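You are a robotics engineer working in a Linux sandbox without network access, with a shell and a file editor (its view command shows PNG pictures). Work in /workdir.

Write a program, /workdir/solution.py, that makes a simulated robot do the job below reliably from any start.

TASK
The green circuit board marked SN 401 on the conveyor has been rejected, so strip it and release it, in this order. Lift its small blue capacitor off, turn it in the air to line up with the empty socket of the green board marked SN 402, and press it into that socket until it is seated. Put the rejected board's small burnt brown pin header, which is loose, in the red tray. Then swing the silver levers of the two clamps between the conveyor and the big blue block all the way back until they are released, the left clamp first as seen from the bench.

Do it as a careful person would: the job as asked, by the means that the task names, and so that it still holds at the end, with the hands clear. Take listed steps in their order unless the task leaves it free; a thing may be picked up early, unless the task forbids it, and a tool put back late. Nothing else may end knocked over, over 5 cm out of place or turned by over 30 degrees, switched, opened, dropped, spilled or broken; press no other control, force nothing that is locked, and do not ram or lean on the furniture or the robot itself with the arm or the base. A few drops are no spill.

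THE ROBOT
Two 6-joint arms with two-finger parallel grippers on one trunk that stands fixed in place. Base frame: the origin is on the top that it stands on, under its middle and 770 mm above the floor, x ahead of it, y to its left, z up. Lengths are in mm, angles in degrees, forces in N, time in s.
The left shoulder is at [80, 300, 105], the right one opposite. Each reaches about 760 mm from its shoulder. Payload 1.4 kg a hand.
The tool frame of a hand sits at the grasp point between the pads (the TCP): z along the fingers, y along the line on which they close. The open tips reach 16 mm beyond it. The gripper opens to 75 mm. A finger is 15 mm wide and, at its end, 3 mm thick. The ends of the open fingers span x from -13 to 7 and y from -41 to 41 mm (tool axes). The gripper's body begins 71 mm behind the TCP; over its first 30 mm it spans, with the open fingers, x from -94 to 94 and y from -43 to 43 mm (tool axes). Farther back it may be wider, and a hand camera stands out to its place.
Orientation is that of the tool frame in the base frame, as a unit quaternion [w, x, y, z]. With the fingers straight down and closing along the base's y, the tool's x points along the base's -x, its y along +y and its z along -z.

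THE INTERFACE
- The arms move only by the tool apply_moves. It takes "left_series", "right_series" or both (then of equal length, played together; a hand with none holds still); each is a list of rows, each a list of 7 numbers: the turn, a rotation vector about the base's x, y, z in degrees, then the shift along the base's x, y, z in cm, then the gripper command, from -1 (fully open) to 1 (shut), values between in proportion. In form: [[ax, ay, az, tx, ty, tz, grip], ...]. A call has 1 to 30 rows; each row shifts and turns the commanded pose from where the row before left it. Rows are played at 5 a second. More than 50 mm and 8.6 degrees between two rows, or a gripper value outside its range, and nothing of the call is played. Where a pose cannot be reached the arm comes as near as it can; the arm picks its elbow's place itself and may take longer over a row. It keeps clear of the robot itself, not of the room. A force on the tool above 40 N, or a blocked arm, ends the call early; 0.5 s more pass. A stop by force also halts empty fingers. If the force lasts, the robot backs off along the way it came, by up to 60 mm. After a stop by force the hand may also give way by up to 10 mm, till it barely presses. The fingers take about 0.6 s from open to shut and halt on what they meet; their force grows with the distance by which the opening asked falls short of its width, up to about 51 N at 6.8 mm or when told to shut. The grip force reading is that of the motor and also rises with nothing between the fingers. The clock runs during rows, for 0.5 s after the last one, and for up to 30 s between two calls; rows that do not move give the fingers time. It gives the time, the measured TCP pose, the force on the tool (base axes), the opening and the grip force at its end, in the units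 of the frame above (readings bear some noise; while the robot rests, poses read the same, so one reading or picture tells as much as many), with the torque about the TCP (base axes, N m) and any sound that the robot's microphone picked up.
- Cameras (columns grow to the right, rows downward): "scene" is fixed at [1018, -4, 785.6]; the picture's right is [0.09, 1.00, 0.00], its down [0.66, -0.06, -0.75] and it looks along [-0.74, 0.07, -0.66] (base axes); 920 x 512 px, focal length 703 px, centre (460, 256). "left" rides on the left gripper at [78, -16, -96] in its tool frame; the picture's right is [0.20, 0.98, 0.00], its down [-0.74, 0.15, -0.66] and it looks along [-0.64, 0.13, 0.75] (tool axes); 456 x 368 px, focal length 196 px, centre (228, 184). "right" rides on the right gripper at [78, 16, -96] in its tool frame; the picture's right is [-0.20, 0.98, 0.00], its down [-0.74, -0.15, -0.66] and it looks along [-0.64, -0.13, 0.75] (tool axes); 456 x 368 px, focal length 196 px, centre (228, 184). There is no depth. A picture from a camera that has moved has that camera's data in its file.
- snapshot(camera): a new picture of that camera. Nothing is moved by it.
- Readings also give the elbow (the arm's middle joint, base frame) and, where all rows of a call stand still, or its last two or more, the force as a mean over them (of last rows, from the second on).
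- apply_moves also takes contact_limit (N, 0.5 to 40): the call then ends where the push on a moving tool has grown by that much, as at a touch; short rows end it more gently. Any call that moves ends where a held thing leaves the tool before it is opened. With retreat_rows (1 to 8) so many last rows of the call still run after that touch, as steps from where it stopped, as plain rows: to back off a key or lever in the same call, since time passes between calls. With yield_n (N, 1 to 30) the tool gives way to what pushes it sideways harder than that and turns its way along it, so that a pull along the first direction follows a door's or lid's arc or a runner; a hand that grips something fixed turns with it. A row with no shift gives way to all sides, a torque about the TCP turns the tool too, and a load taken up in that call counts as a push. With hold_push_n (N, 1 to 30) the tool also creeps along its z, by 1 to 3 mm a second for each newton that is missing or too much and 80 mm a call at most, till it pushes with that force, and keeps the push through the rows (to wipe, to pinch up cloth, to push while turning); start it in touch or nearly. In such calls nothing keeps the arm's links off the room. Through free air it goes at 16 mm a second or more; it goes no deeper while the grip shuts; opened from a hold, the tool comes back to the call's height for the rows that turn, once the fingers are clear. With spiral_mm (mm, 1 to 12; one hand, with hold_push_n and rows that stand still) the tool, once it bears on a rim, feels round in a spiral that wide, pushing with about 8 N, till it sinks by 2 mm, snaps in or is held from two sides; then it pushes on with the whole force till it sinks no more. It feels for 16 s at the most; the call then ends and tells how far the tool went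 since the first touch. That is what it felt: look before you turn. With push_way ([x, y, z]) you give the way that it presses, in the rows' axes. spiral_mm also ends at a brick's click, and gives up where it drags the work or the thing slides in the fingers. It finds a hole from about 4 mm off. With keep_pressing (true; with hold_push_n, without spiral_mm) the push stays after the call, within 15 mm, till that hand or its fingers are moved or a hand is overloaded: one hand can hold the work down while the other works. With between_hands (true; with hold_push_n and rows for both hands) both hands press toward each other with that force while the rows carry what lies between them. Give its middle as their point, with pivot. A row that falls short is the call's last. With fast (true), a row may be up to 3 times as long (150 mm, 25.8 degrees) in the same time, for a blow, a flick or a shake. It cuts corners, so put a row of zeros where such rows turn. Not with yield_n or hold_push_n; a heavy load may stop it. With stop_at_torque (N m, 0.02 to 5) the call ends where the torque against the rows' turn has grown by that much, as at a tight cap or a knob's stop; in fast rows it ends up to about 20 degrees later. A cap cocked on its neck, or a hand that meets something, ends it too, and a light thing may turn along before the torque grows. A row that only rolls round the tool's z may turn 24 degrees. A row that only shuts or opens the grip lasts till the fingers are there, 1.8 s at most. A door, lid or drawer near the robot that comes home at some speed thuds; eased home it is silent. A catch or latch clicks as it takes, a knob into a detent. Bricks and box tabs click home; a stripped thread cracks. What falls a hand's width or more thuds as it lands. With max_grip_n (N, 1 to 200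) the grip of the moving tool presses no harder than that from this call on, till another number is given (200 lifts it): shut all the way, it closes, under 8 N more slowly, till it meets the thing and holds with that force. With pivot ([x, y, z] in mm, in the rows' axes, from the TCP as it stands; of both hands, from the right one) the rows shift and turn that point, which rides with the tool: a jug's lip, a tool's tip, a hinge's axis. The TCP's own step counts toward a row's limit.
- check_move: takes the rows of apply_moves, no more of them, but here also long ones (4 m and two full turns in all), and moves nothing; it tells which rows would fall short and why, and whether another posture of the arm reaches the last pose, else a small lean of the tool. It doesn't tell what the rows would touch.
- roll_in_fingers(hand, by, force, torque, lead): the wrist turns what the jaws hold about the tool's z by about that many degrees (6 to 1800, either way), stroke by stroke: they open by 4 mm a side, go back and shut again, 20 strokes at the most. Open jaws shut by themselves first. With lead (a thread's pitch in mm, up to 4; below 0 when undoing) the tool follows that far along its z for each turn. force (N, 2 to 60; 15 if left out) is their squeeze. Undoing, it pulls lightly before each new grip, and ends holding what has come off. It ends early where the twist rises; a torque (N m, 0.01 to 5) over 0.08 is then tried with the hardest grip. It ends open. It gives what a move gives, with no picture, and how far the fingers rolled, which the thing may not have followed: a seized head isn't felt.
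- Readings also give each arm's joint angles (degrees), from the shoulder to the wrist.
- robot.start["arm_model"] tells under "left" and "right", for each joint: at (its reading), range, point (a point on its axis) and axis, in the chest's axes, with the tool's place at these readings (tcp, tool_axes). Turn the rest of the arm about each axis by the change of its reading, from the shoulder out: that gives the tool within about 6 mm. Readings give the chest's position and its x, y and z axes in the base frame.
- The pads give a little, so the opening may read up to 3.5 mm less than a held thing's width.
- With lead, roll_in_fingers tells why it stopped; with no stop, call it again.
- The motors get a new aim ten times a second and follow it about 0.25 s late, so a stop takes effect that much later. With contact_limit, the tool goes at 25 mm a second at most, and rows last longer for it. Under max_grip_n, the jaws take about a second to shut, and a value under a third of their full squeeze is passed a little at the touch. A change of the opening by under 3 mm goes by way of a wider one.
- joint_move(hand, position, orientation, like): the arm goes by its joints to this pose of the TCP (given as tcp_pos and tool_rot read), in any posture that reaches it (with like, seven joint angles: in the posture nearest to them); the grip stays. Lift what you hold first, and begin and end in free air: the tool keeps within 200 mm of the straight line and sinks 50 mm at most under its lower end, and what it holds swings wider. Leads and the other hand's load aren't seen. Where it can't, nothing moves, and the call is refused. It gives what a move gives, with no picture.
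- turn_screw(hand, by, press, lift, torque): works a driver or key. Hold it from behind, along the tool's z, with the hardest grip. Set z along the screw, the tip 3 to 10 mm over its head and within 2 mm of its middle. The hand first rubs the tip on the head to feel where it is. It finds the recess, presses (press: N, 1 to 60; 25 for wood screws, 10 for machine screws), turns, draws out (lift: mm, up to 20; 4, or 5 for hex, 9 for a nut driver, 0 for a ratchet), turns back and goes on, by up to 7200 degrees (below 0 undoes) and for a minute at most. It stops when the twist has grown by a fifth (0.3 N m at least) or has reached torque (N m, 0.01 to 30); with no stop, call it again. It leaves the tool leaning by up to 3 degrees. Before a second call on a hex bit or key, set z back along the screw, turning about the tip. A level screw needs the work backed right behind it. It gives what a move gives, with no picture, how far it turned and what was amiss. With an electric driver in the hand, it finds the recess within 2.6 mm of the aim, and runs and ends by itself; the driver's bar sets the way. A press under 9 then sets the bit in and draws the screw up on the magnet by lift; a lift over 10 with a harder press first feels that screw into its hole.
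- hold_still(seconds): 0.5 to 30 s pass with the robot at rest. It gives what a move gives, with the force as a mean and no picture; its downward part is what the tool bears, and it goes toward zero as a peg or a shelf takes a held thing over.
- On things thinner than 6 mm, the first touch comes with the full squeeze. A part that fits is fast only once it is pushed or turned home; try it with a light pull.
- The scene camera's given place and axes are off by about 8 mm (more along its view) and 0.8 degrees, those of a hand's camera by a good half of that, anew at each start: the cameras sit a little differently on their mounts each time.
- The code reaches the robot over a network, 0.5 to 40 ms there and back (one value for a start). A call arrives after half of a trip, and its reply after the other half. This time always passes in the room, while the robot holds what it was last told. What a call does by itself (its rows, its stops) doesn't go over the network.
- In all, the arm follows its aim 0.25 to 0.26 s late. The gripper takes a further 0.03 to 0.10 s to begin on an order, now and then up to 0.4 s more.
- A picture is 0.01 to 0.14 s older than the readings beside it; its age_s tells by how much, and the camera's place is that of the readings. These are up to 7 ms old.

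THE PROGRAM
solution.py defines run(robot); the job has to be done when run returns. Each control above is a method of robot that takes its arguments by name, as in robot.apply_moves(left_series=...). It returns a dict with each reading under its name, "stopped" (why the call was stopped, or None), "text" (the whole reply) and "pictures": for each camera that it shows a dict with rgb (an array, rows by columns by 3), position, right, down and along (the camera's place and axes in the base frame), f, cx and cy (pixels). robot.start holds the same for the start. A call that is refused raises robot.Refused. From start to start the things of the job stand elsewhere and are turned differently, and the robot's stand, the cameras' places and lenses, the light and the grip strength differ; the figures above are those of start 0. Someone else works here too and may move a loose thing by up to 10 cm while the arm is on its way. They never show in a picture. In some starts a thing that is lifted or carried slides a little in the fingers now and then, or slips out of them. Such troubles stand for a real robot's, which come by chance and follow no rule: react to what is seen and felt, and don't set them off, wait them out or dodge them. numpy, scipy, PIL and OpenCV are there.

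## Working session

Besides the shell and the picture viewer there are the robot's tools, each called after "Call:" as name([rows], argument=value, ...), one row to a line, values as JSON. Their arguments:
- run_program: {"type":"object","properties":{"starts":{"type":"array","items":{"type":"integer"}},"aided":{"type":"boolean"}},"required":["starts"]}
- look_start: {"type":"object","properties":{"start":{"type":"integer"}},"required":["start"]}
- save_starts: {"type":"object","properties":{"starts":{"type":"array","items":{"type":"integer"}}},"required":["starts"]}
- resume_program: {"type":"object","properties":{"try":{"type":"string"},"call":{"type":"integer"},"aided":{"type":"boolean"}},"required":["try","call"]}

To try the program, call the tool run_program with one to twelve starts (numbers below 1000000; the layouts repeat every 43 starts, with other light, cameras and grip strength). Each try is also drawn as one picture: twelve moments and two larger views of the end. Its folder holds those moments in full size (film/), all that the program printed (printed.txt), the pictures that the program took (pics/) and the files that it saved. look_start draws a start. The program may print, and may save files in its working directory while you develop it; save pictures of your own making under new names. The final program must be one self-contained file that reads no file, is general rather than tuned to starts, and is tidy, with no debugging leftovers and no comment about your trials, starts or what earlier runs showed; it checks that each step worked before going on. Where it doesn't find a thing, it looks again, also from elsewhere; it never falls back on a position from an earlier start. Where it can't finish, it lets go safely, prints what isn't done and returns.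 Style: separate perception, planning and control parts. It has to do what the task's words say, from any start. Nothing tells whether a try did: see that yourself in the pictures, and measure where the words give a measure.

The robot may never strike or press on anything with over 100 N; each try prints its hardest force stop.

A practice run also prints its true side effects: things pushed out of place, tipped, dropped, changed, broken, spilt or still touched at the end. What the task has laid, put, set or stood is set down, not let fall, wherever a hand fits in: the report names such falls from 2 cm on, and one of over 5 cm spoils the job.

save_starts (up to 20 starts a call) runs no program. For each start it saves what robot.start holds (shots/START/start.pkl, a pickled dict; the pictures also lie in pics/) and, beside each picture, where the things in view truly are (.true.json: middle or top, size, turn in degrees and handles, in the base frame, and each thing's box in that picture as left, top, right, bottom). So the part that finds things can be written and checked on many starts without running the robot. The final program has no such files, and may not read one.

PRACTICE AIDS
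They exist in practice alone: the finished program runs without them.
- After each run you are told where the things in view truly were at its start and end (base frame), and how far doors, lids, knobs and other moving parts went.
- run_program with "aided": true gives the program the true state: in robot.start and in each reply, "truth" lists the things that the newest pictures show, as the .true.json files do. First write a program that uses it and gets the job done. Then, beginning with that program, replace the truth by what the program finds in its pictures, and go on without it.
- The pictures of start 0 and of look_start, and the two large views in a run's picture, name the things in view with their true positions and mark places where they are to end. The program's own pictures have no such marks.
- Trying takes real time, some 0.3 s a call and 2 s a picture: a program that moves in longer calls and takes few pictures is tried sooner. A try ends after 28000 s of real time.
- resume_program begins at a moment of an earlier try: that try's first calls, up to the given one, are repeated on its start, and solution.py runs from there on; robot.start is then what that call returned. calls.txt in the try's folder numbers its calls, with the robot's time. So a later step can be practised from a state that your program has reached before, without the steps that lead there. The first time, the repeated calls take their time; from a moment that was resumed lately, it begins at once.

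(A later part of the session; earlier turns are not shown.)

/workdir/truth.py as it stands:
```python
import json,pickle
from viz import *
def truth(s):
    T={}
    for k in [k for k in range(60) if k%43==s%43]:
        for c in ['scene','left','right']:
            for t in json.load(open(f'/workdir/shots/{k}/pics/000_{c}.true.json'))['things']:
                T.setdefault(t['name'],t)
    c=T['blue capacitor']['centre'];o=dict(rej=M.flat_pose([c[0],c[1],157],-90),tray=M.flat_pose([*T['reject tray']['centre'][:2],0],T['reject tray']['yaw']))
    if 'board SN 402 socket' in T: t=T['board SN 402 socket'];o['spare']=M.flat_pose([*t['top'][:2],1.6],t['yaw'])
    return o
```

```bash
cd /workdir && ls && wc -l src/*.py exp.py && cat build.sh
```

```text
__pycache__
armerr.pkl
armerr.py
armerr.txt
ba.py
build.sh
cams007.pkl
dev.py
exp.py
fing.pkl
fing.py
kin.py
main.py
mont.py
pics
rej_scene.pkl
runs
shots
showlog.py
solution.py
src
start0
summ.py
sweep.py
t1.py
t2.py
t3.py
t4.py
t5.py
t6.py
t7.py
t8.py
t9.py
truth.py
v
viz.py
   60 src/a_geometry.py
   30 src/b_models.py
  176 src/c_fit.py
   86 src/d_search.py
   39 src/e_fingers.py
   71 src/k_chain.py
   89 src/l_room.py
  125 src/p_hand.py
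   71 exp.py
  747 total
cd /workdir; cat src/*.py > main.py
```

```bash
cd /workdir && cat src/a_geometry.py src/b_models.py src/c_fit.py
```

```text
import copy
import itertools
from collections import namedtuple

import cv2
import numpy as np
from scipy.optimize import least_squares
from scipy.spatial.transform import Rotation

# --------------------------------------------------------------------------------------
# Geometry: poses are 4 x 4 matrices, lengths are in mm, angles in degrees.
# --------------------------------------------------------------------------------------


def turn(vector):
    """Rotation matrix of a rotation vector."""
    return Rotation.from_rotvec(np.radians(vector)).as_matrix()


def turn_of(matrix):
    """Rotation vector of a rotation matrix."""
    return np.degrees(Rotation.from_matrix(matrix[:3, :3]).as_rotvec())


def pose(position=(0, 0, 0), rotation=None):
    result = np.eye(4)
    result[:3, 3] = position
    if rotation is not None:
        result[:3, :3] = rotation
    return result


def flat_pose(position, yaw=0.0):
    return pose(position, turn([0, 0, yaw]))


def inverse(frame):
    return pose(-frame[:3, :3].T @ frame[:3, 3], frame[:3, :3].T)


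def apply(frame, points):
    return np.asarray(points, float) @ frame[:3, :3].T + frame[:3, 3]


def yaw_of(frame):
    return float(np.degrees(np.arctan2(frame[1, 0], frame[0, 0])))


def wrap(angle, period=360.0):
    return (angle + period / 2) % period - period / 2


def unit(vectors):
    return vectors / np.maximum(np.linalg.norm(vectors, axis=-1, keepdims=True), 1e-9)


def blend(first, second, share):
    """The pose that lies a share of the way from one pose to another."""
    rotation = turn(share * turn_of(second @ inverse(first))) @ first[:3, :3]
    return pose(first[:3, 3] + share * (second - first)[:3, 3], rotation)


# A part is a box in its thing's frame. Its cue is the mix of red, green and blue that is
# higher inside its outline than outside.
Part = namedtuple("Part", "low high cue kind inside", defaults=["solid", None])
DARK, PALE = (-0.1, -0.7, -0.2), (0.8, 0.0, 0.2)
GREEN, BLUE, RED, GOLD = (-1.0, 1.0, 0.0), (0.0, -1.0, 1.0), (1.0, -1.0, 0.0), (1.0, 0.0, -0.6)
FAINT_EDGE = 6.0


def block(x, y, length, width, height, cue, kind="solid", foot=0.0):
    return Part((x - length / 2, y - width / 2, foot), (x + length / 2, y + width / 2, foot + height),
                cue, kind)


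BOARD = [
    block(0, 0, 158, 82, 1.6, GREEN, foot=-1.6),
    block(0, 0, 58, 27, 6, PALE),
    block(0, 0, 52, 21, 6, (-0.8, 0, -0.2), "opening"),
    block(-52, 4, 20, 20, 2, DARK),
    block(-50, -22, 16, 6.7, 2, DARK),
    block(0, 26, 18, 7, 2, DARK),
    block(52.2, 16, 21.8, 8.8, 2, DARK),
    block(52.2, -4, 21.8, 8.8, 2, DARK),
    block(50.9, -28, 44.8, 13.5, 0, PALE, "print"),
    block(-15.3, -38, 64.8, 5.6, 0, GOLD, "print"),
]
CAPACITOR = [block(0, 0, 50, 19, 22, BLUE, foot=-11)]
HEADER = [block(0, 0, 18, 10, 6, RED)]
TRAY = [block(0, 0, 160, 110, 32, RED)]


def balance(rgb):
    """Take out the colour cast, going by the pale surfaces, most of which are grey."""
    colours = rgb[::4, ::4].reshape(-1, 3)
    light = colours.sum(1)
    pale = (light > np.percentile(light, 55)) & (colours.max(1) < 250)
    pale &= np.ptp(colours, axis=1) < 0.25 * colours.max(1)
    if pale.sum() < 100:
        return rgb
    return rgb / np.median(3 * colours[pale] / light[pale, None], axis=0)


class View:
    """A picture and the pose of its camera (x right, y down, z along)."""

    def __init__(self, picture):
        self.rgb = balance(np.asarray(picture["rgb"], np.float32))
        axes = np.array([picture["right"], picture["down"], picture["along"]], float).T
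        self.camera = pose(picture["position"], Rotation.from_matrix(axes).as_matrix())
        self.focal = float(picture["f"])
        self.centre = np.array([picture["cx"], picture["cy"]], float) - 0.5
        self.usable = np.ones(self.rgb.shape[:2], np.uint8)

    def project(self, points):
        local = apply(inverse(self.camera), points)
        depth = local[..., 2:]
        pixels = self.centre + self.focal * local[..., :2] / np.maximum(depth, 1e-3)
        return np.clip(pixels, -1e4, 1e4), depth[..., 0]

    def sample(self, image, pixels):
        pixels = np.asarray(pixels, np.float32)
        return cv2.remap(image, pixels, None, cv2.INTER_LINEAR, borderMode=cv2.BORDER_REPLICATE)

    def shows(self, pixels, depth, margin=2):
        height, width = self.usable.shape
        inside = (depth > 10) & np.all(
            (pixels >= margin) & (pixels <= [width - 1 - margin, height - 1 - margin]), -1)
        index = np.where(inside[..., None], np.rint(pixels), 0).astype(int)
        return inside & (self.usable[index[..., 1], index[..., 0]] > 0)


def outline(part, eye):
    """The edges of a part that stand out from a viewpoint: (start, end, point inside)."""
    low, high = np.array(part.low, float), np.array(part.high, float)
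    if part.kind == "line":
        yield low, high, np.array(part.inside, float)
        return
    middle = (low + high) / 2
    facing = [(eye[i] < low[i], eye[i] > high[i]) for i in range(3)]
    for along in range(3):
        if high[along] == low[along]:
            continue
        first, second = (i for i in range(3) if i != along)
        for side, other in itertools.product((0, 1), repeat=2):
            on_top = second == 2 and other == 1
            if part.kind == "solid":
                wanted = facing[first][side] != facing[second][other]
            elif part.kind == "opening":
                wanted = on_top and facing[first][side]
            else:
                wanted = on_top
            if wanted:
                start, end, inside = low.copy(), high.copy(), middle.copy()
                start[first] = end[first] = (low, high)[side][first]
                start[second] = end[second] = (low, high)[other][second]
                if part.kind != "solid":
                    inside[2] = high[2]
                yield start, end, inside


def hidden(points, eye, parts):
    """Which points lie behind one of the solid parts."""
    ray = points - eye
    ray[np.abs(ray) < 1e-9] = 1e-9
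    result = np.zeros(len(points), bool)
    for part in parts:
        if part.kind == "solid":
            low = (np.array(part.low) + 0.2 - eye) / ray
            high = (np.array(part.high) - 0.2 - eye) / ray
            enter, leave = np.minimum(low, high).max(1), np.maximum(low, high).min(1)
            result |= (enter < leave) & (enter > 0) & (enter < 1)
    return result


Probes = namedtuple("Probes", "view points normals offsets response part")
Fit = namedtuple("Fit", "pose support count spread")


def probe_edges(view, parts, frame, reach, blockers):
    """Look across the expected edges of a model, `reach` pixels to either side."""
    eye = apply(inverse(frame), view.camera[:3, 3])
    points, tangents, insides, owners = [], [], [], []
    for index, part in enumerate(parts):
        for start, end, inside in outline(part, eye):
            ends, depth = view.project(apply(frame, [start, end]))
            length = np.linalg.norm(ends[1] - ends[0]) if depth.min() > 10 else 300
            count = int(min(length / 2.5, 60))
            if count < 1:
                continue
            margin = max(0.08, min(0.4, 1.5 / length))
            steps = np.linspace(margin, 1 - margin, count) if count > 1 else np.array([0.5])
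            points.append(start + steps[:, None] * (end - start))
            tangents += [unit(end - start)] * count
            insides += [inside] * count
            owners += [index] * count
    if not points:
        return None
    points, owners = np.concatenate(points), np.array(owners)
    pixels, depth = view.project(apply(frame, points))
    keep = view.shows(pixels, depth) & ~hidden(points, eye, parts)
    for other_parts, other in blockers:
        into = inverse(other) @ frame
        keep &= ~hidden(apply(into, points), apply(into, eye), other_parts)
    if keep.sum() < 3:
        return None
    points, pixels, depth, owners = points[keep], pixels[keep], depth[keep], owners[keep]
    along = unit(view.project(apply(frame, points + np.array(tangents)[keep]))[0] - pixels)
    normals = along[:, ::-1] * [1, -1]
    inward = view.project(apply(frame, points + 0.1 * (np.array(insides)[keep] - points)))[0]
    normals *= np.where(np.sum((inward - pixels) * normals, 1) < 0, -1, 1)[:, None]

    steps = np.arange(-reach - 2, reach + 2.01, 0.5)
    line = pixels[:, None] + steps[:, None] * normals[:, None]
    colours = sum(view.sample(view.rgb, line + k * along[:, None]) for k in (-1, 0, 1)) / 3
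    cues = np.array([part.cue for part in parts], np.float32)[owners]
    profile = np.einsum("nmc,nc->nm", colours, cues)
    slope = cv2.filter2D(profile, -1, np.array([[-1, -2, -2, 0, 2, 2, 1]], np.float32) / 10)
    slope = np.maximum(slope[:, 4:-4], 0) ** 2
    slope *= view.shows(line[:, 4:-4], depth[:, None], margin=1)
    response = slope / (slope.max(1, keepdims=True) + FAINT_EDGE ** 2)
    offsets = steps[4:-4] + np.sum(pixels * normals, 1)[:, None]
    return Probes(view, points, normals, offsets, response, owners)


def edge_terms(probes, frame, pivot, width):
    """Residuals, weights and derivatives of the probed edges at a pose."""
    view = probes.view
    world = apply(frame, probes.points)
    pixels, depth = view.project(world)
    gaps = probes.offsets - np.sum(pixels * probes.normals, 1)[:, None]
    pull = probes.response * np.exp(-0.5 * (gaps / width) ** 2)
    mass = pull.sum(1)
    residual = (pull * gaps).sum(1) / (mass + 1e-9) * (1 + min(0.7, 0.5 / width ** 2))
    weight = mass ** 2 / (mass ** 2 + 1)
    lean = -np.sum((pixels - view.centre) * probes.normals, 1) / view.focal
    rate = (np.c_[probes.normals, lean] * (view.focal / depth)[:, None]) @ view.camera[:3, :3].T
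    return residual, weight, np.c_[rate, np.radians(np.cross(world - pivot, rate))]


def fit_model(views, parts, guess, doubt, reach=6, pivot=None, blockers=(), start=None):
    """Refine the pose of a model on the edges in one or more views.

    `doubt` is how far the guess may be off: along x, y, z and about x, y, z at `pivot`.
    The result tells the share of edges that were met, their number and the doubt left.
    """
    pivot = guess[:3, 3] if pivot is None else np.asarray(pivot, float)
    prior = np.diag(1 / np.asarray(doubt, float) ** 2)
    frame = guess if start is None else start
    widths = [reach / 1.5 ** k for k in range(1, 9) if reach / 1.5 ** k > 1.1] + [1.0, 0.8, 0.8]
    for width in widths:
        probed = [probe_edges(view, parts, frame, np.ceil(2.5 * width), blockers) for view in views]
        probed = [probes for probes in probed if probes is not None]
        if not probed:
            return Fit(guess, 0.0, 0, np.asarray(doubt, float))
        for _ in range(4):
            terms = [edge_terms(probes, frame, pivot, width) for probes in probed]
            residual, weight, rates = (np.concatenate(term) for term in zip(*terms))
            weighted = rates.T * weight / (1.2 * width) ** 2
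            moved = frame @ inverse(guess)
            drift = np.r_[apply(moved, pivot) - pivot, turn_of(moved)]
            information = weighted @ rates + prior
            step = np.linalg.solve(information, weighted @ residual - prior @ drift)
            frame = pose(pivot + step[:3], turn(step[3:])) @ pose(-pivot) @ frame
    met = (weight > 0.5) & (np.abs(residual) < 0.7)
    return Fit(frame, float(met.mean()), int(met.sum()), np.sqrt(np.diag(np.linalg.inv(information))))
```

```bash
cd /workdir && cat src/d_search.py src/e_fingers.py src/k_chain.py
```

```text
Plan = namedtuple("Plan", "rgb seen corner cell")


def plan_view(view, height, low, high, cell):
    """The picture laid onto a level plane, between two corners; x runs along the columns."""
    xs, ys = np.meshgrid(np.arange(low[0], high[0], cell), np.arange(low[1], high[1], cell))
    pixels, depth = view.project(np.stack([xs, ys, np.full(xs.shape, float(height))], -1))
    seen = view.shows(pixels, depth, margin=1)
    grain = cell * view.focal / np.median(depth[seen]) if seen.any() else 1
    smooth = cv2.GaussianBlur(view.rgb, (0, 0), max(0.4, 0.35 * grain))
    return Plan(view.sample(smooth, pixels), seen, np.array(low, float), cell)


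def tint(rgb, cue):
    """How strongly a colour shows, whatever the brightness."""
    return rgb @ np.array(cue, np.float32) / (rgb.max(-1) + 25)


def paint(patches, yaw, cell, radius):
    """A turned pattern of (part, value) patches on a ground of zero."""
    fine = 4
    size = 2 * radius + 1
    canvas = np.zeros((size * fine, size * fine), np.float32)
    for part, value in patches:
        (x0, y0, _), (x1, y1, _) = part.low, part.high
        corners = apply(flat_pose((0, 0, 0), yaw), [[x0, y0, 0], [x1, y0, 0], [x1, y1, 0], [x0, y1, 0]])
        corners = (corners[:, :2] / cell + radius + 0.5) * fine - 0.5
        cv2.fillConvexPoly(canvas, np.rint(corners * 16).astype(np.int32), float(value), shift=4)
    return cv2.resize(canvas, (size, size), interpolation=cv2.INTER_AREA)


def match_pattern(plan, layers, yaws, height, count):
    """The likeliest poses of a pattern. Each layer is an image of the plan and its patches."""
    extent = max(np.hypot(*part.high[:2]) for _, patches in layers for part, _ in patches)
    radius = int(extent / plan.cell) + 1
    best = np.full(plan.seen.shape, -np.inf, np.float32)
    best_yaw = np.zeros(plan.seen.shape)
    for yaw in yaws:
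        score = 0
        for image, patches in layers:
            pattern = paint(patches, yaw, plan.cell, radius)
            score = score + cv2.filter2D(image * plan.seen, -1, pattern / np.abs(pattern).sum(),
                                         borderType=cv2.BORDER_CONSTANT)
        best_yaw[score > best] = yaw
        best = np.maximum(best, score)
    found = []
    for _ in range(count):
        row, column = np.unravel_index(np.argmax(best), best.shape)
        place = plan.corner + plan.cell * np.array([column, row])
        found.append((float(best[row, column]), flat_pose([*place, height], best_yaw[row, column])))
        cv2.circle(best, (int(column), int(row)), max(2, radius // 4), -np.inf, -1)
    return found


def board_guesses(view, height, low, high, yaws):
    """Places where a board may lie, by its pattern of dark and pale parts and by its green."""
    plan = plan_view(view, height, low, high, 2.5)
    green = np.clip((tint(plan.rgb, (-0.8, 1, -0.2)) - 0.03) / 0.1, 0, 1)
    light = np.log(plan.rgb @ np.array([0.4, 0.5, 0.1], np.float32) + 20)
    relief = (light - cv2.medianBlur((40 * light).astype(np.uint8), 15) / np.float32(40)) * plan.seen
    relief = np.clip(relief / (np.sqrt(cv2.GaussianBlur(relief ** 2, (0, 0), 8)) + 0.05), -1.5, 1.5)
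    shape = [(block(0, 0, 182, 106, 0, GREEN), -1), (BOARD[0], 1)] + [(part, 0) for part in BOARD[1:]]
    marks = [(part._replace(low=np.subtract(part.low, 4), high=np.add(part.high, 4)), 0.4)
             for part in BOARD if part.cue == DARK]
    marks += [(part, {DARK: -1, PALE: 0.7, GOLD: 0.3}.get(part.cue, 0)) for part in BOARD[1:]]
    guesses = match_pattern(plan, [(green, shape), (relief, marks)], yaws, height, 3)
    return [guess for score, guess in guesses if score > 0.15]


def find_board(view, height, near, radius, yaws, pivot, blockers=()):
    """The best fit of a board within a radius of a place, allowing for a misplaced camera."""
    doubt = [20, 20, 12, 4, 4, 5]
    across = unit(np.cross([0, 0, 1], view.camera[:3, 2]))
    best = Fit(None, 0.0, 0, None)
    for pitch, rise in ((0, 0), (4, 0), (-4, 0), (0, -12), (0, 12), (4, -12), (-4, 12), (4, 12), (-4, -12)):
        error = pose(np.add(pivot, [0, 0, rise]), turn(across * pitch)) @ pose(-np.asarray(pivot))
        trial = copy.copy(view)
        trial.camera = error @ view.camera
        for guess in board_guesses(trial, height, near[:2] - radius - 90, near[:2] + radius + 90, yaws):
            fit = fit_model([view], BOARD, guess, doubt, 7, pivot, blockers, inverse(error) @ guess)
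            best = max(best, fit, key=lambda fit: fit.support * fit.count)
        if best.support > 0.6 and best.count > 100:
            break
    return best


# The edges of the wide open fingers that stand out in the left hand's camera (tool frame).
FINGER_OUTLINES = np.array([
    [(6.2, -50.4, -25.3), (6, -45, -11.8), (5.8, -40.3, 14.6), (6.4, -37.5, 15.2),
     (-5.1, -37.5, 14.7), (-19.9, -37.6, -2.4)],
    [(2.8, 58.2, -31.3), (3.6, 47.6, -8.6), (7.2, 39.7, 14.2), (4.9, 38.1, 15.6),
     (-4.8, 37.8, 14.6), (-20.7, 37.3, -5.3)]])
# The corners of one finger, with y counted outward from its pad.
FINGER_CORNERS = np.array([
    (7, 0, 16), (-5, 0, 16), (7, 3, 16), (-5, 3, 16), (7, 0, -5), (6, 9, -8), (-21, 0, -5),
    (7, 0, -30), (5, 20, -32), (-36, 0, -28), (8, 0, -62), (5, 28, -46), (6, 27, -69),
    (-52, 0, -52), (-50, 25, -70)], float)
GRIPPER_BODY = np.array(list(itertools.product((-94, 8), (-48, 48), (-101, -66))), float)
FULL_OPENING = 75.0


def finger_corners(opening):
    corners = FINGER_CORNERS + [0, opening / 2, 0]
    return corners, corners * [1, -1, 1]


def fit_fingers(views, side):
    """Where the open fingers truly are, in views whose cameras are given in the tool frame."""
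    parts = [Part(start, end, DARK, "line", (outline[0] + outline[-1]) / 2)
             for outline in FINGER_OUTLINES * [1, 1 if side == "left" else -1, 1]
             for start, end in zip(outline, outline[1:])]
    fits = [fit_model(views, parts, np.eye(4), [5, 5, 5, 0.5, 0.5, 0.5], 10, start=pose([x, y, 0]))
            for x, y in itertools.product((-8, 0, 8), repeat=2)]
    return max(fits, key=lambda fit: fit.count)


def mask_gripper(view, tool, opening):
    """Mark what a gripper hides in a view as not usable."""
    for corners in (*finger_corners(opening), GRIPPER_BODY):
        pixels, depth = view.project(apply(tool, corners))
        if depth.min() > 5:
            cv2.fillConvexPoly(view.usable, cv2.convexHull(np.rint(pixels).astype(np.int32)), 0)
    view.usable = cv2.erode(view.usable, np.ones((3, 3), np.uint8))


# --------------------------------------------------------------------------------------
# Planning: the arm's kinematics, the room, and ways through it.
# --------------------------------------------------------------------------------------


def tool_axes(heading, tilt, roll=0.0):
    """Fingers that lean forward from straight down; at no roll the camera is underneath."""
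    return Rotation.from_euler("ZYZ", [heading, 180 - tilt, roll], degrees=True).as_matrix()


class Chain:
    """An arm's six joints: heading, shoulder, elbow, wrist pitch, wrist sway and roll."""

    AXES = np.array([[0, 0, 1], [0, 1, 0], [0, 1, 0], [0, 1, 0], [1, 0, 0], [0, 0, 1]], float)

    def __init__(self, model, chest):
        moving = [k for k, (low, high) in enumerate(model["range"]) if high > low]
        points = np.array(model["point"])[moving] + chest
        axes = np.array(model["axis"])[moving]
        tool = pose(np.add(model["tcp"], chest),
                    Rotation.from_matrix(np.transpose(model["tool_axes"])).as_matrix())
        wrist = points[5] + axes[5] * np.dot(points[4] - points[5], axes[5])
        self.foot = np.r_[points[0, :2], points[1, 2]]
        self.hand = apply(inverse(tool), wrist)
        self.links = np.linalg.norm(np.diff([self.foot, *points[1:4], wrist], axis=0), axis=1)
        joints = self.joints_for(tool)
        signs = np.sign(np.einsum("kij,kj,ki->k", self.frames(joints)[:6, :3, :3], self.AXES, axes))
        spans = np.array(model["range"])[moving] - np.array(model["at"])[moving, None]
        self.limits = np.sort(joints[:, None] + signs[:, None] * spans, axis=1)

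    def frames(self, joints):
        """The frame after each joint, and the tool's; for one posture or an array of them."""
        joints = np.asarray(joints, float)
        steps = np.tile(np.eye(4), joints.shape[:-1] + (7, 1, 1))
        steps[..., :6, :3, :3] = turn((joints[..., None] * self.AXES).reshape(-1, 3)).reshape(
            joints.shape + (3, 3))
        steps[..., 0, :3, 3] = self.foot
        steps[..., 1, 0, 3] = self.links[0]
        steps[..., 2:5, 2, 3] = self.links[1:]
        steps[..., 6, :3, 3] = -self.hand
        for k in range(1, 7):
            steps[..., k, :, :] = steps[..., k - 1, :, :] @ steps[..., k, :, :]
        return steps

    def tool(self, joints):
        return self.frames(joints)[..., 6, :, :]

    def joints_for(self, tool, stretch=False):
        """The posture with the elbow up for a tool pose, or None where the arm is too short."""
        wrist = apply(tool, self.hand) - self.foot
        heading = np.arctan2(wrist[1], wrist[0])
        local = turn([0, 0, -np.degrees(heading)]) @ tool[:3, :3]
        pitch = np.arctan2(local[0, 2], local[2, 2]) % (2 * np.pi)
        sway = -np.arcsin(np.clip(local[1, 2], -1, 1))
        roll = np.arctan2(local[1, 0], local[1, 1])
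        offset, upper, fore, last = self.links
        out = np.hypot(*wrist[:2]) - offset - last * np.sin(pitch)
        up = wrist[2] - last * np.cos(pitch)
        cosine = (out ** 2 + up ** 2 - upper ** 2 - fore ** 2) / (2 * upper * fore)
        if abs(cosine) > 1 and not stretch:
            return None
        cosine = np.clip(cosine, -1, 1)
        elbow = np.arccos(cosine)
        shoulder = np.arctan2(out, up) - np.arctan2(fore * np.sin(elbow), upper + fore * cosine)
        return np.degrees([heading, shoulder, elbow, pitch - shoulder - elbow, sway, roll])

    def slack(self, joints):
        """How far the nearest joint is from its end."""
        return np.minimum(joints - self.limits[:, 0], self.limits[:, 1] - joints).min(-1)
```

```bash
cd /workdir && cat src/l_room.py src/p_hand.py exp.py
```

```text
# What stands round the rejected board, from the middle of its top; x points away from the bench.
CONVEYOR = [Part((-82, -900, -400), (500, 900, 3), DARK), Part((-105, -900, -400), (-82, 900, -12), DARK),
            Part((245, -200, 0), (500, 250, 200), DARK)]
CLAMP_BODIES = [Part((85, 45, 0), (135, 115, 37), DARK), Part((85, -83, 0), (135, -12, 35), DARK)]
CLAMP_SWEEP = [Part((38, -110, 0), (135, 110, 62), DARK)]
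INSTRUMENTS = [Part((-570, 425, -160), (-220, 900, -10), DARK),
               Part((-620, -900, -160), (-190, -505, -60), DARK)]
BENCH = [block(0, 0, 3000, 3000, 100, DARK, foot=-100)]
POLE = [block(0, 0, 36, 36, 1000, DARK), block(0, 0, 84, 84, 95, DARK)]
TRAY_WALLS = [block(x, y, length, width, 32, RED) for x, y, length, width in
              [(78, 0, 4, 110), (-78, 0, 4, 110), (0, 53, 160, 4), (0, -53, 160, 4)]]

# Balls round an arm: (number of the joint frame, centre, radius). The tool's frame is number 6.
ARM_BALLS = [(1, (0, 0, 130), 42), (2, (0, 0, 0), 48), (2, (-20, 0, 65), 45), (2, (-20, 0, 125), 42),
             (2, (-10, 0, 190), 42), (3, (0, 0, 0), 42), (3, (-40, 0, 74), 36), (4, (0, 0, 0), 36),
             (6, (-44, 0, -125), 34), (6, (-68, -22, -82), 30), (6, (-68, 22, -82), 30),
             (6, (-18, -22, -84), 28), (6, (-18, 22, -84), 28), (6, (-62, 0, -52), 20),
             (6, (10, 0, -118), 16), (6, (45, -10, -112), 14), (6, (85, -17, -103), 15)]
FOOT_BALLS = np.array([(0, 0, -85, 40), (0, 0, -45, 40), (0, 0, 0, 45)], float)


def arm_balls(chain, side, postures, opening, tips=True):
    """Centres and radii of balls that wrap an arm in each of some postures."""
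    frames = chain.frames(postures)
    mirror = np.array([1, 1 if side == "left" else -1, 1])
    balls = ARM_BALLS + [(6, corner, 1) for corner in np.concatenate(finger_corners(opening))
                         if tips or corner[2] < 0]
    numbers, centres, radii = (np.array(column) for column in zip(*balls))
    placed = frames[..., numbers, :, :]
    return np.einsum("...kij,kj->...ki", placed[..., :3, :3], centres * mirror) + placed[..., :3, 3], radii


class Space:
    """The free space of one arm among boxes, given as (parts, pose), and other balls."""

    def __init__(self, chain, side, boxes, balls, opening, load=None):
        self.chain, self.side, self.opening, self.load = chain, side, opening, load
        pairs = [(part, frame) for parts, frame in boxes for part in parts]
        self.into = np.array([inverse(frame @ pose(np.add(part.low, part.high) / 2))
                              for part, frame in pairs])
        self.halves = np.array([np.subtract(part.high, part.low) / 2 for part, _ in pairs])
        self.balls = np.concatenate([balls, FOOT_BALLS + [*chain.foot, 0]])

    def clearance(self, postures, tips=True):
        """The least gap in each posture; without `tips` the fingertips and the load may touch."""
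        postures = np.atleast_2d(postures)
        centres, radii = arm_balls(self.chain, self.side, postures, self.opening, tips)
        if tips and self.load is not None:
            tools = self.chain.tool(postures)
            held = np.einsum("nij,kj->nki", tools[:, :3, :3], self.load) + tools[:, None, :3, 3]
            centres, radii = np.concatenate([centres, held], 1), np.r_[radii, np.ones(len(self.load))]
        local = np.tensordot(centres, self.into[:, :3, :3], (2, 2)) + self.into[:, :3, 3]
        beyond = np.abs(local) - self.halves
        to_boxes = np.linalg.norm(np.maximum(beyond, 0), axis=-1) + np.minimum(beyond.max(-1), 0)
        to_balls = np.linalg.norm(centres[:, :, None] - self.balls[:, :3], axis=-1) - self.balls[:, 3]
        return (np.minimum(to_boxes.min(-1), to_balls.min(-1)) - radii).min(-1)

    def route(self, start, goal, margin=25.0):
        """Postures from start to goal between which the joints can move evenly, or None."""
        ends = np.array([start, goal])
        allowed = np.minimum(self.clearance(ends) - 3, margin)

        def free(first, second):
            postures = np.linspace(first, second, 2 + int(joint_distance(first, second) / 2.5))
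            needed = np.min(allowed + 1.5 * joint_distance(postures[:, None], ends), 1)
            return np.all(self.clearance(postures) >= np.minimum(needed, margin))

        if free(start, goal):
            return [start, goal]
        chance = np.random.default_rng(0)
        for count, spread in ((40, 12), (100, 25), (250, 45)):
            vias = start + (goal - start) * np.clip(chance.uniform(-0.3, 1.3, (count, 1)), 0, 1)
            vias += chance.normal(0, spread, (count, 6))
            vias = vias[(self.chain.slack(vias) > 6) & (vias[:, 2] > 20)]
            vias = vias[self.clearance(vias) > margin] if len(vias) else vias
            firsts = [via for via in vias if free(start, via)]
            lasts = [via for via in vias if free(via, goal)]
            ways = sorted((np.array([start, first, last, goal]) for first in firsts for last in lasts),
                          key=lambda way: joint_distance(way[1:], way[:-1]).sum())
            for way in ways[:200]:
                if free(way[1], way[2]):
                    return list(way)
        return None


def joint_distance(first, second):
    return np.linalg.norm((first - second) * [1, 1, 0.8, 0.5, 0.4, 0.3], axis=-1)


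# --------------------------------------------------------------------------------------
# Control: one hand's moves, and what its camera tells about the arm's own errors.
# --------------------------------------------------------------------------------------


class Trouble(Exception):
    """A step did not go as planned."""


Sighting = namedtuple("Sighting", "motors board height visit")


class Hand:
    """An arm, steered in true coordinates: the motors' readings plus what has been learnt."""

    def __init__(self, robot, side):
        self.robot, self.side = robot, side
        self.motors = Chain(robot.start["arm_model"][side], np.array(robot.start["chest position"]))
        self.chain = copy.copy(self.motors)
        self.errors = np.zeros(7)
        self.sightings = []
        self.note(robot.start)
        self.aim = self.reading
        self.grip = -1.0
        self.given_mount = inverse(self.reading) @ View(robot.start["pictures"][side]).camera
        self.mount = self.given_mount

    def note(self, reply):
        rotation = Rotation.from_quat(np.roll(reply[f"{self.side}_tool_rot"], -1)).as_matrix()
        self.reading = pose(reply[f"{self.side}_tcp_pos"], rotation)
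        self.force = np.array(reply[f"{self.side}_ft_force"])
        self.opening = reply[f"{self.side}_gripper_width"]

    def posture_at(self, reading):
        return self.motors.joints_for(reading, stretch=True) + self.errors[:6]

    @property
    def posture(self):
        return self.posture_at(self.reading)

    @property
    def tool(self):
        return self.chain.tool(self.posture)

    @property
    def goal(self):
        """The true pose that the arm was last told to take."""
        return self.chain.tool(self.posture_at(self.aim))

    def play(self, postures, **options):
        """Run through postures, one row each. Tells why that was stopped, if it was."""
        targets = self.motors.tool(np.array(postures) - self.errors[:6])
        for first in range(0, len(targets), 30):
            rows = []
            for target in targets[first:first + 30]:
                step = np.r_[turn_of(target @ inverse(self.aim)), (target - self.aim)[:3, 3] / 10]
                rows.append([*step.tolist(), self.grip])
                self.aim = target
            reply = self.robot.apply_moves(**{f"{self.side}_series": rows}, **options)
            self.note(reply)
            self.reply = reply
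            if reply["stopped"]:
                self.aim = self.reading
                return reply["stopped"]
        return None

    def follow(self, way, speed=200.0, **options):
        """Go along a way of postures, easing in and out; speed is that of the tool in mm/s."""
        dense = np.concatenate([np.linspace(a, b, 12, endpoint=False) for a, b in zip(way, way[1:])]
                               + [way[-1:]])
        tools = self.chain.tool(dense)
        shifts = np.linalg.norm(np.diff(tools[:, :3, 3], axis=0), axis=1)
        turns = Rotation.from_matrix(tools[1:, :3, :3] @ tools[:-1, :3, :3].transpose(0, 2, 1))
        lengths = np.r_[0, np.cumsum(np.maximum(shifts, 5.5 * np.degrees(turns.magnitude())) + 1e-6)]
        count = int(lengths[-1] / (speed / 5)) + 1
        pace = np.ones(count) if count < 2 else np.r_[0.3, 0.7, np.ones(count - 1), 0.7, 0.3]
        stations = np.cumsum(pace) / pace.sum() * lengths[-1]
        return self.play(np.array([np.interp(stations, lengths, joint) for joint in dense.T]).T, **options)

    def glide(self, *targets, speed=60.0, **options):
        """Move the tool in straight lines through some poses."""
        poses = [self.goal, *targets]
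        steps = [blend(first, second, share) for first, second in zip(poses, poses[1:])
                 for share in np.linspace(0, 1, 6)[1:]]
        way = [self.chain.joints_for(step) for step in steps]
        if any(posture is None or self.chain.slack(posture) < 0 for posture in way):
            raise Trouble(f"the {self.side} arm does not reach there")
        return self.follow([self.posture_at(self.aim), *way], speed, **options)

    def set_opening(self, opening, rows=1, **options):
        self.grip = float(1 - 2 * opening / FULL_OPENING)
        return self.play([self.posture_at(self.aim)] * rows, **options)

    def look(self):
        """A view from the hand's camera, placed as well as is known, with the gripper masked."""
        view = View(self.robot.snapshot(camera=self.side)["pictures"][self.side])
        self.reading = view.camera @ inverse(self.given_mount)
        view.camera = self.tool @ self.mount
        mask_gripper(view, self.tool, self.opening)
        return view

    def learn(self, board, height, visit):
        """Refit the arm's errors to a new sighting of a level board of known height.

        Sightings of one visit show the board at one place. Gives the shift of what was just seen.
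        """
        before = self.tool
        self.sightings.append(Sighting(self.posture - self.errors[:6], inverse(before) @ board, height, visit))
        motors, boards, heights, visits = (np.array(column) for column in zip(*self.sightings))
        same = (visits[:, None] == visits) / np.sum(visits[:, None] == visits, 1, keepdims=True)
        weights = np.where(visits == visit, 1.0, 0.4)[:, None]

        def misfit(errors):
            seen = self.motors.tool(motors + errors[:6]) @ boards
            level = np.c_[seen[:, 2, 3] + errors[6] - heights, 110 * seen[:, :2, 2]]
            places = np.c_[seen[:, :2, 3], 110 * seen[:, :2, 0]]
            return np.r_[(weights * np.c_[level, places - same @ places]).ravel(),
                         errors / [0.7, 1, 1.2, 2, 2.5, 2.5, 3]]

        self.errors = least_squares(misfit, self.errors, loss="soft_l1", f_scale=2).x
        self.chain.foot = self.motors.foot + [0, 0, self.errors[6]]
        self.chain.limits = self.motors.limits + self.errors[:6, None]
        return self.tool @ inverse(before)
import sys,os,pickle
sys.path.insert(0,'/workdir')
from truth import truth
from main import *
np.set_printoptions(precision=1,suppress=True,linewidth=170)
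LOG=[]
def grasp(heading,tilt,top,depth):
    R=tool_axes(heading,tilt);low=min((R@[7,0,16])[2],(R@[-5,0,16])[2]);c=R@[1,0,9]
    return pose([-c[0],-c[1],top-depth-low],R)
def up(p,z): return pose([0,0,z])@p
class X:
    def __init__(s,robot):
        s.robot=robot;s.n=int(os.getcwd().split('start')[-1]);s.T=truth(s.n)
        s.H={h:Hand(robot,h) for h in('left','right')}
    def space(s,h,load=None,clamps=CLAMP_SWEEP):
        o=s.H['right' if h.side=='left' else 'left'];c,r=arm_balls(o.chain,o.side,o.posture,o.opening)
        S=s.T['rej']@flat_pose([0,0,0],90)
        return Space(h.chain,h.side,[(CONVEYOR+clamps+INSTRUMENTS,S),(BENCH+POLE,np.eye(4)),(TRAY_WALLS,s.T['tray'])],np.r_[FOOT_BALLS+[*o.chain.foot,0],np.c_[c,r]],h.opening,load)
    def go(s,h,P,load=None,speed=200):
        way=s.space(h,load).route(h.posture_at(h.aim),h.chain.joints_for(P))
        st=h.follow(way,speed)
        e=(h.tool-P)[:3,3]
        if st or np.linalg.norm(e)>4: print('go',len(way),st,e)
    def look(s,h,tag=''):
        v=h.look();LOG.append((tag,h.side,v,h.tool,h.opening));return v
    def mount(s,h):
        sg=1 if h.side=='left' else -1
        s.go(h,pose([200,sg*140,90],tool_axes(-sg*60,-5)))
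        v=s.look(h,'mount');v.camera=h.given_mount;v.usable[:]=1
        f=fit_fingers([v],h.side);h.mount=inverse(f.pose)@h.given_mount;print('mount',f.support,f.pose[:3,3])
    def viewpose(s,h,target,d,tilts=range(0,60,5),dh=0):
        rad=np.degrees(np.arctan2(*(target[:2]-h.chain.foot[:2])[::-1]))+dh;sp=s.space(h)
        for t in tilts:
            R=tool_axes(rad,t);P=pose(target-R@[25,0,d],R);q=h.chain.joints_for(P)
            if q is not None and h.chain.slack(q)>6 and q[2]>25 and sp.clearance(q)[0]>25: return P
    def sight(s,h,name,first=False,blockers=(),tag=''):
        v=s.look(h,tag or name);B=s.T[name];z=157 if name=='rej' else 1.6
        if first: f=find_board(v,z,B[:3,3],60,yaw_of(B)+np.arange(-10,11,5),h.tool[:3,3],blockers)
        else: f=fit_model([v],BOARD,B,[4,4,3,1.5,1.5,1.5],6,h.tool[:3,3],blockers)
        d=f.pose@inverse(B)
        W=h.learn(f.pose,z,name);s.T[name]=W@f.pose;v.camera=W@v.camera;LOG[-1]=LOG[-1][:3]+(h.tool,h.opening,s.T[name])
        print(name,'%.2f'%f.support,f.count,'moved',(f.pose-B)[:3,3],turn_of(d),'z',s.T[name][2,3].round(1),turn_of(s.T[name]@flat_pose([0,0,0],-yaw_of(s.T[name])))[:2],h.errors)
        return v,W
    def settle(s,h,P,tol=.8,n=5):
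        for k in range(n):
            e=(P-h.tool)[:3,3]
            if np.linalg.norm(e)<tol: break
            h.glide(pose(e*.8)@h.goal)
        print('settled',k,(P-h.tool)[:3,3])
    def save(s): pickle.dump(LOG,open('log.pkl','wb'))
CAPL=flat_pose([0,0,17],42)
def fetch(x,tilt):
    h=x.H['left'];T=x.T
    x.mount(h)
    x.go(h,x.viewpose(h,T['spare'][:3,3],110));x.sight(h,'spare',True)
    x.go(h,x.viewpose(h,T['spare'][:3,3],80,range(35,60,5)));x.sight(h,'spare')
    x.go(h,x.viewpose(h,T['rej'][:3,3],120))
    x.sight(h,'rej',True,[(CAPACITOR,T['rej']@CAPL)])
    G=grasp(0,tilt,11,12);h.set_opening(45)
    hover=lambda d,z:T['rej']@CAPL@pose([-d,0,z])@G
    x.go(h,hover(30,40));x.sight(h,'rej',False,[(CAPACITOR,T['rej']@CAPL)])
    h.glide(hover(0,18));x.sight(h,'rej',False,[(CAPACITOR,T['rej']@CAPL)])
    h.glide(hover(0,0),speed=30)
    h.set_opening(0);held=inverse(h.tool)@T['rej']@CAPL
    h.glide(hover(0,14),hover(30,40))
    best=None
    for flip in (0,180):
        q=h.chain.joints_for(T['spare']@flat_pose([0,0,40],flip)@inverse(held))
        if q is not None and (best is None or h.chain.slack(q)>best[0]): best=(h.chain.slack(q),flip)
    x.go(h,T['spare']@flat_pose([0,0,51],best[1])@inverse(held),apply(held,list(itertools.product((-25,25),(-10,10),(-11,11)))),150)
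    return h,held,best[1]
```

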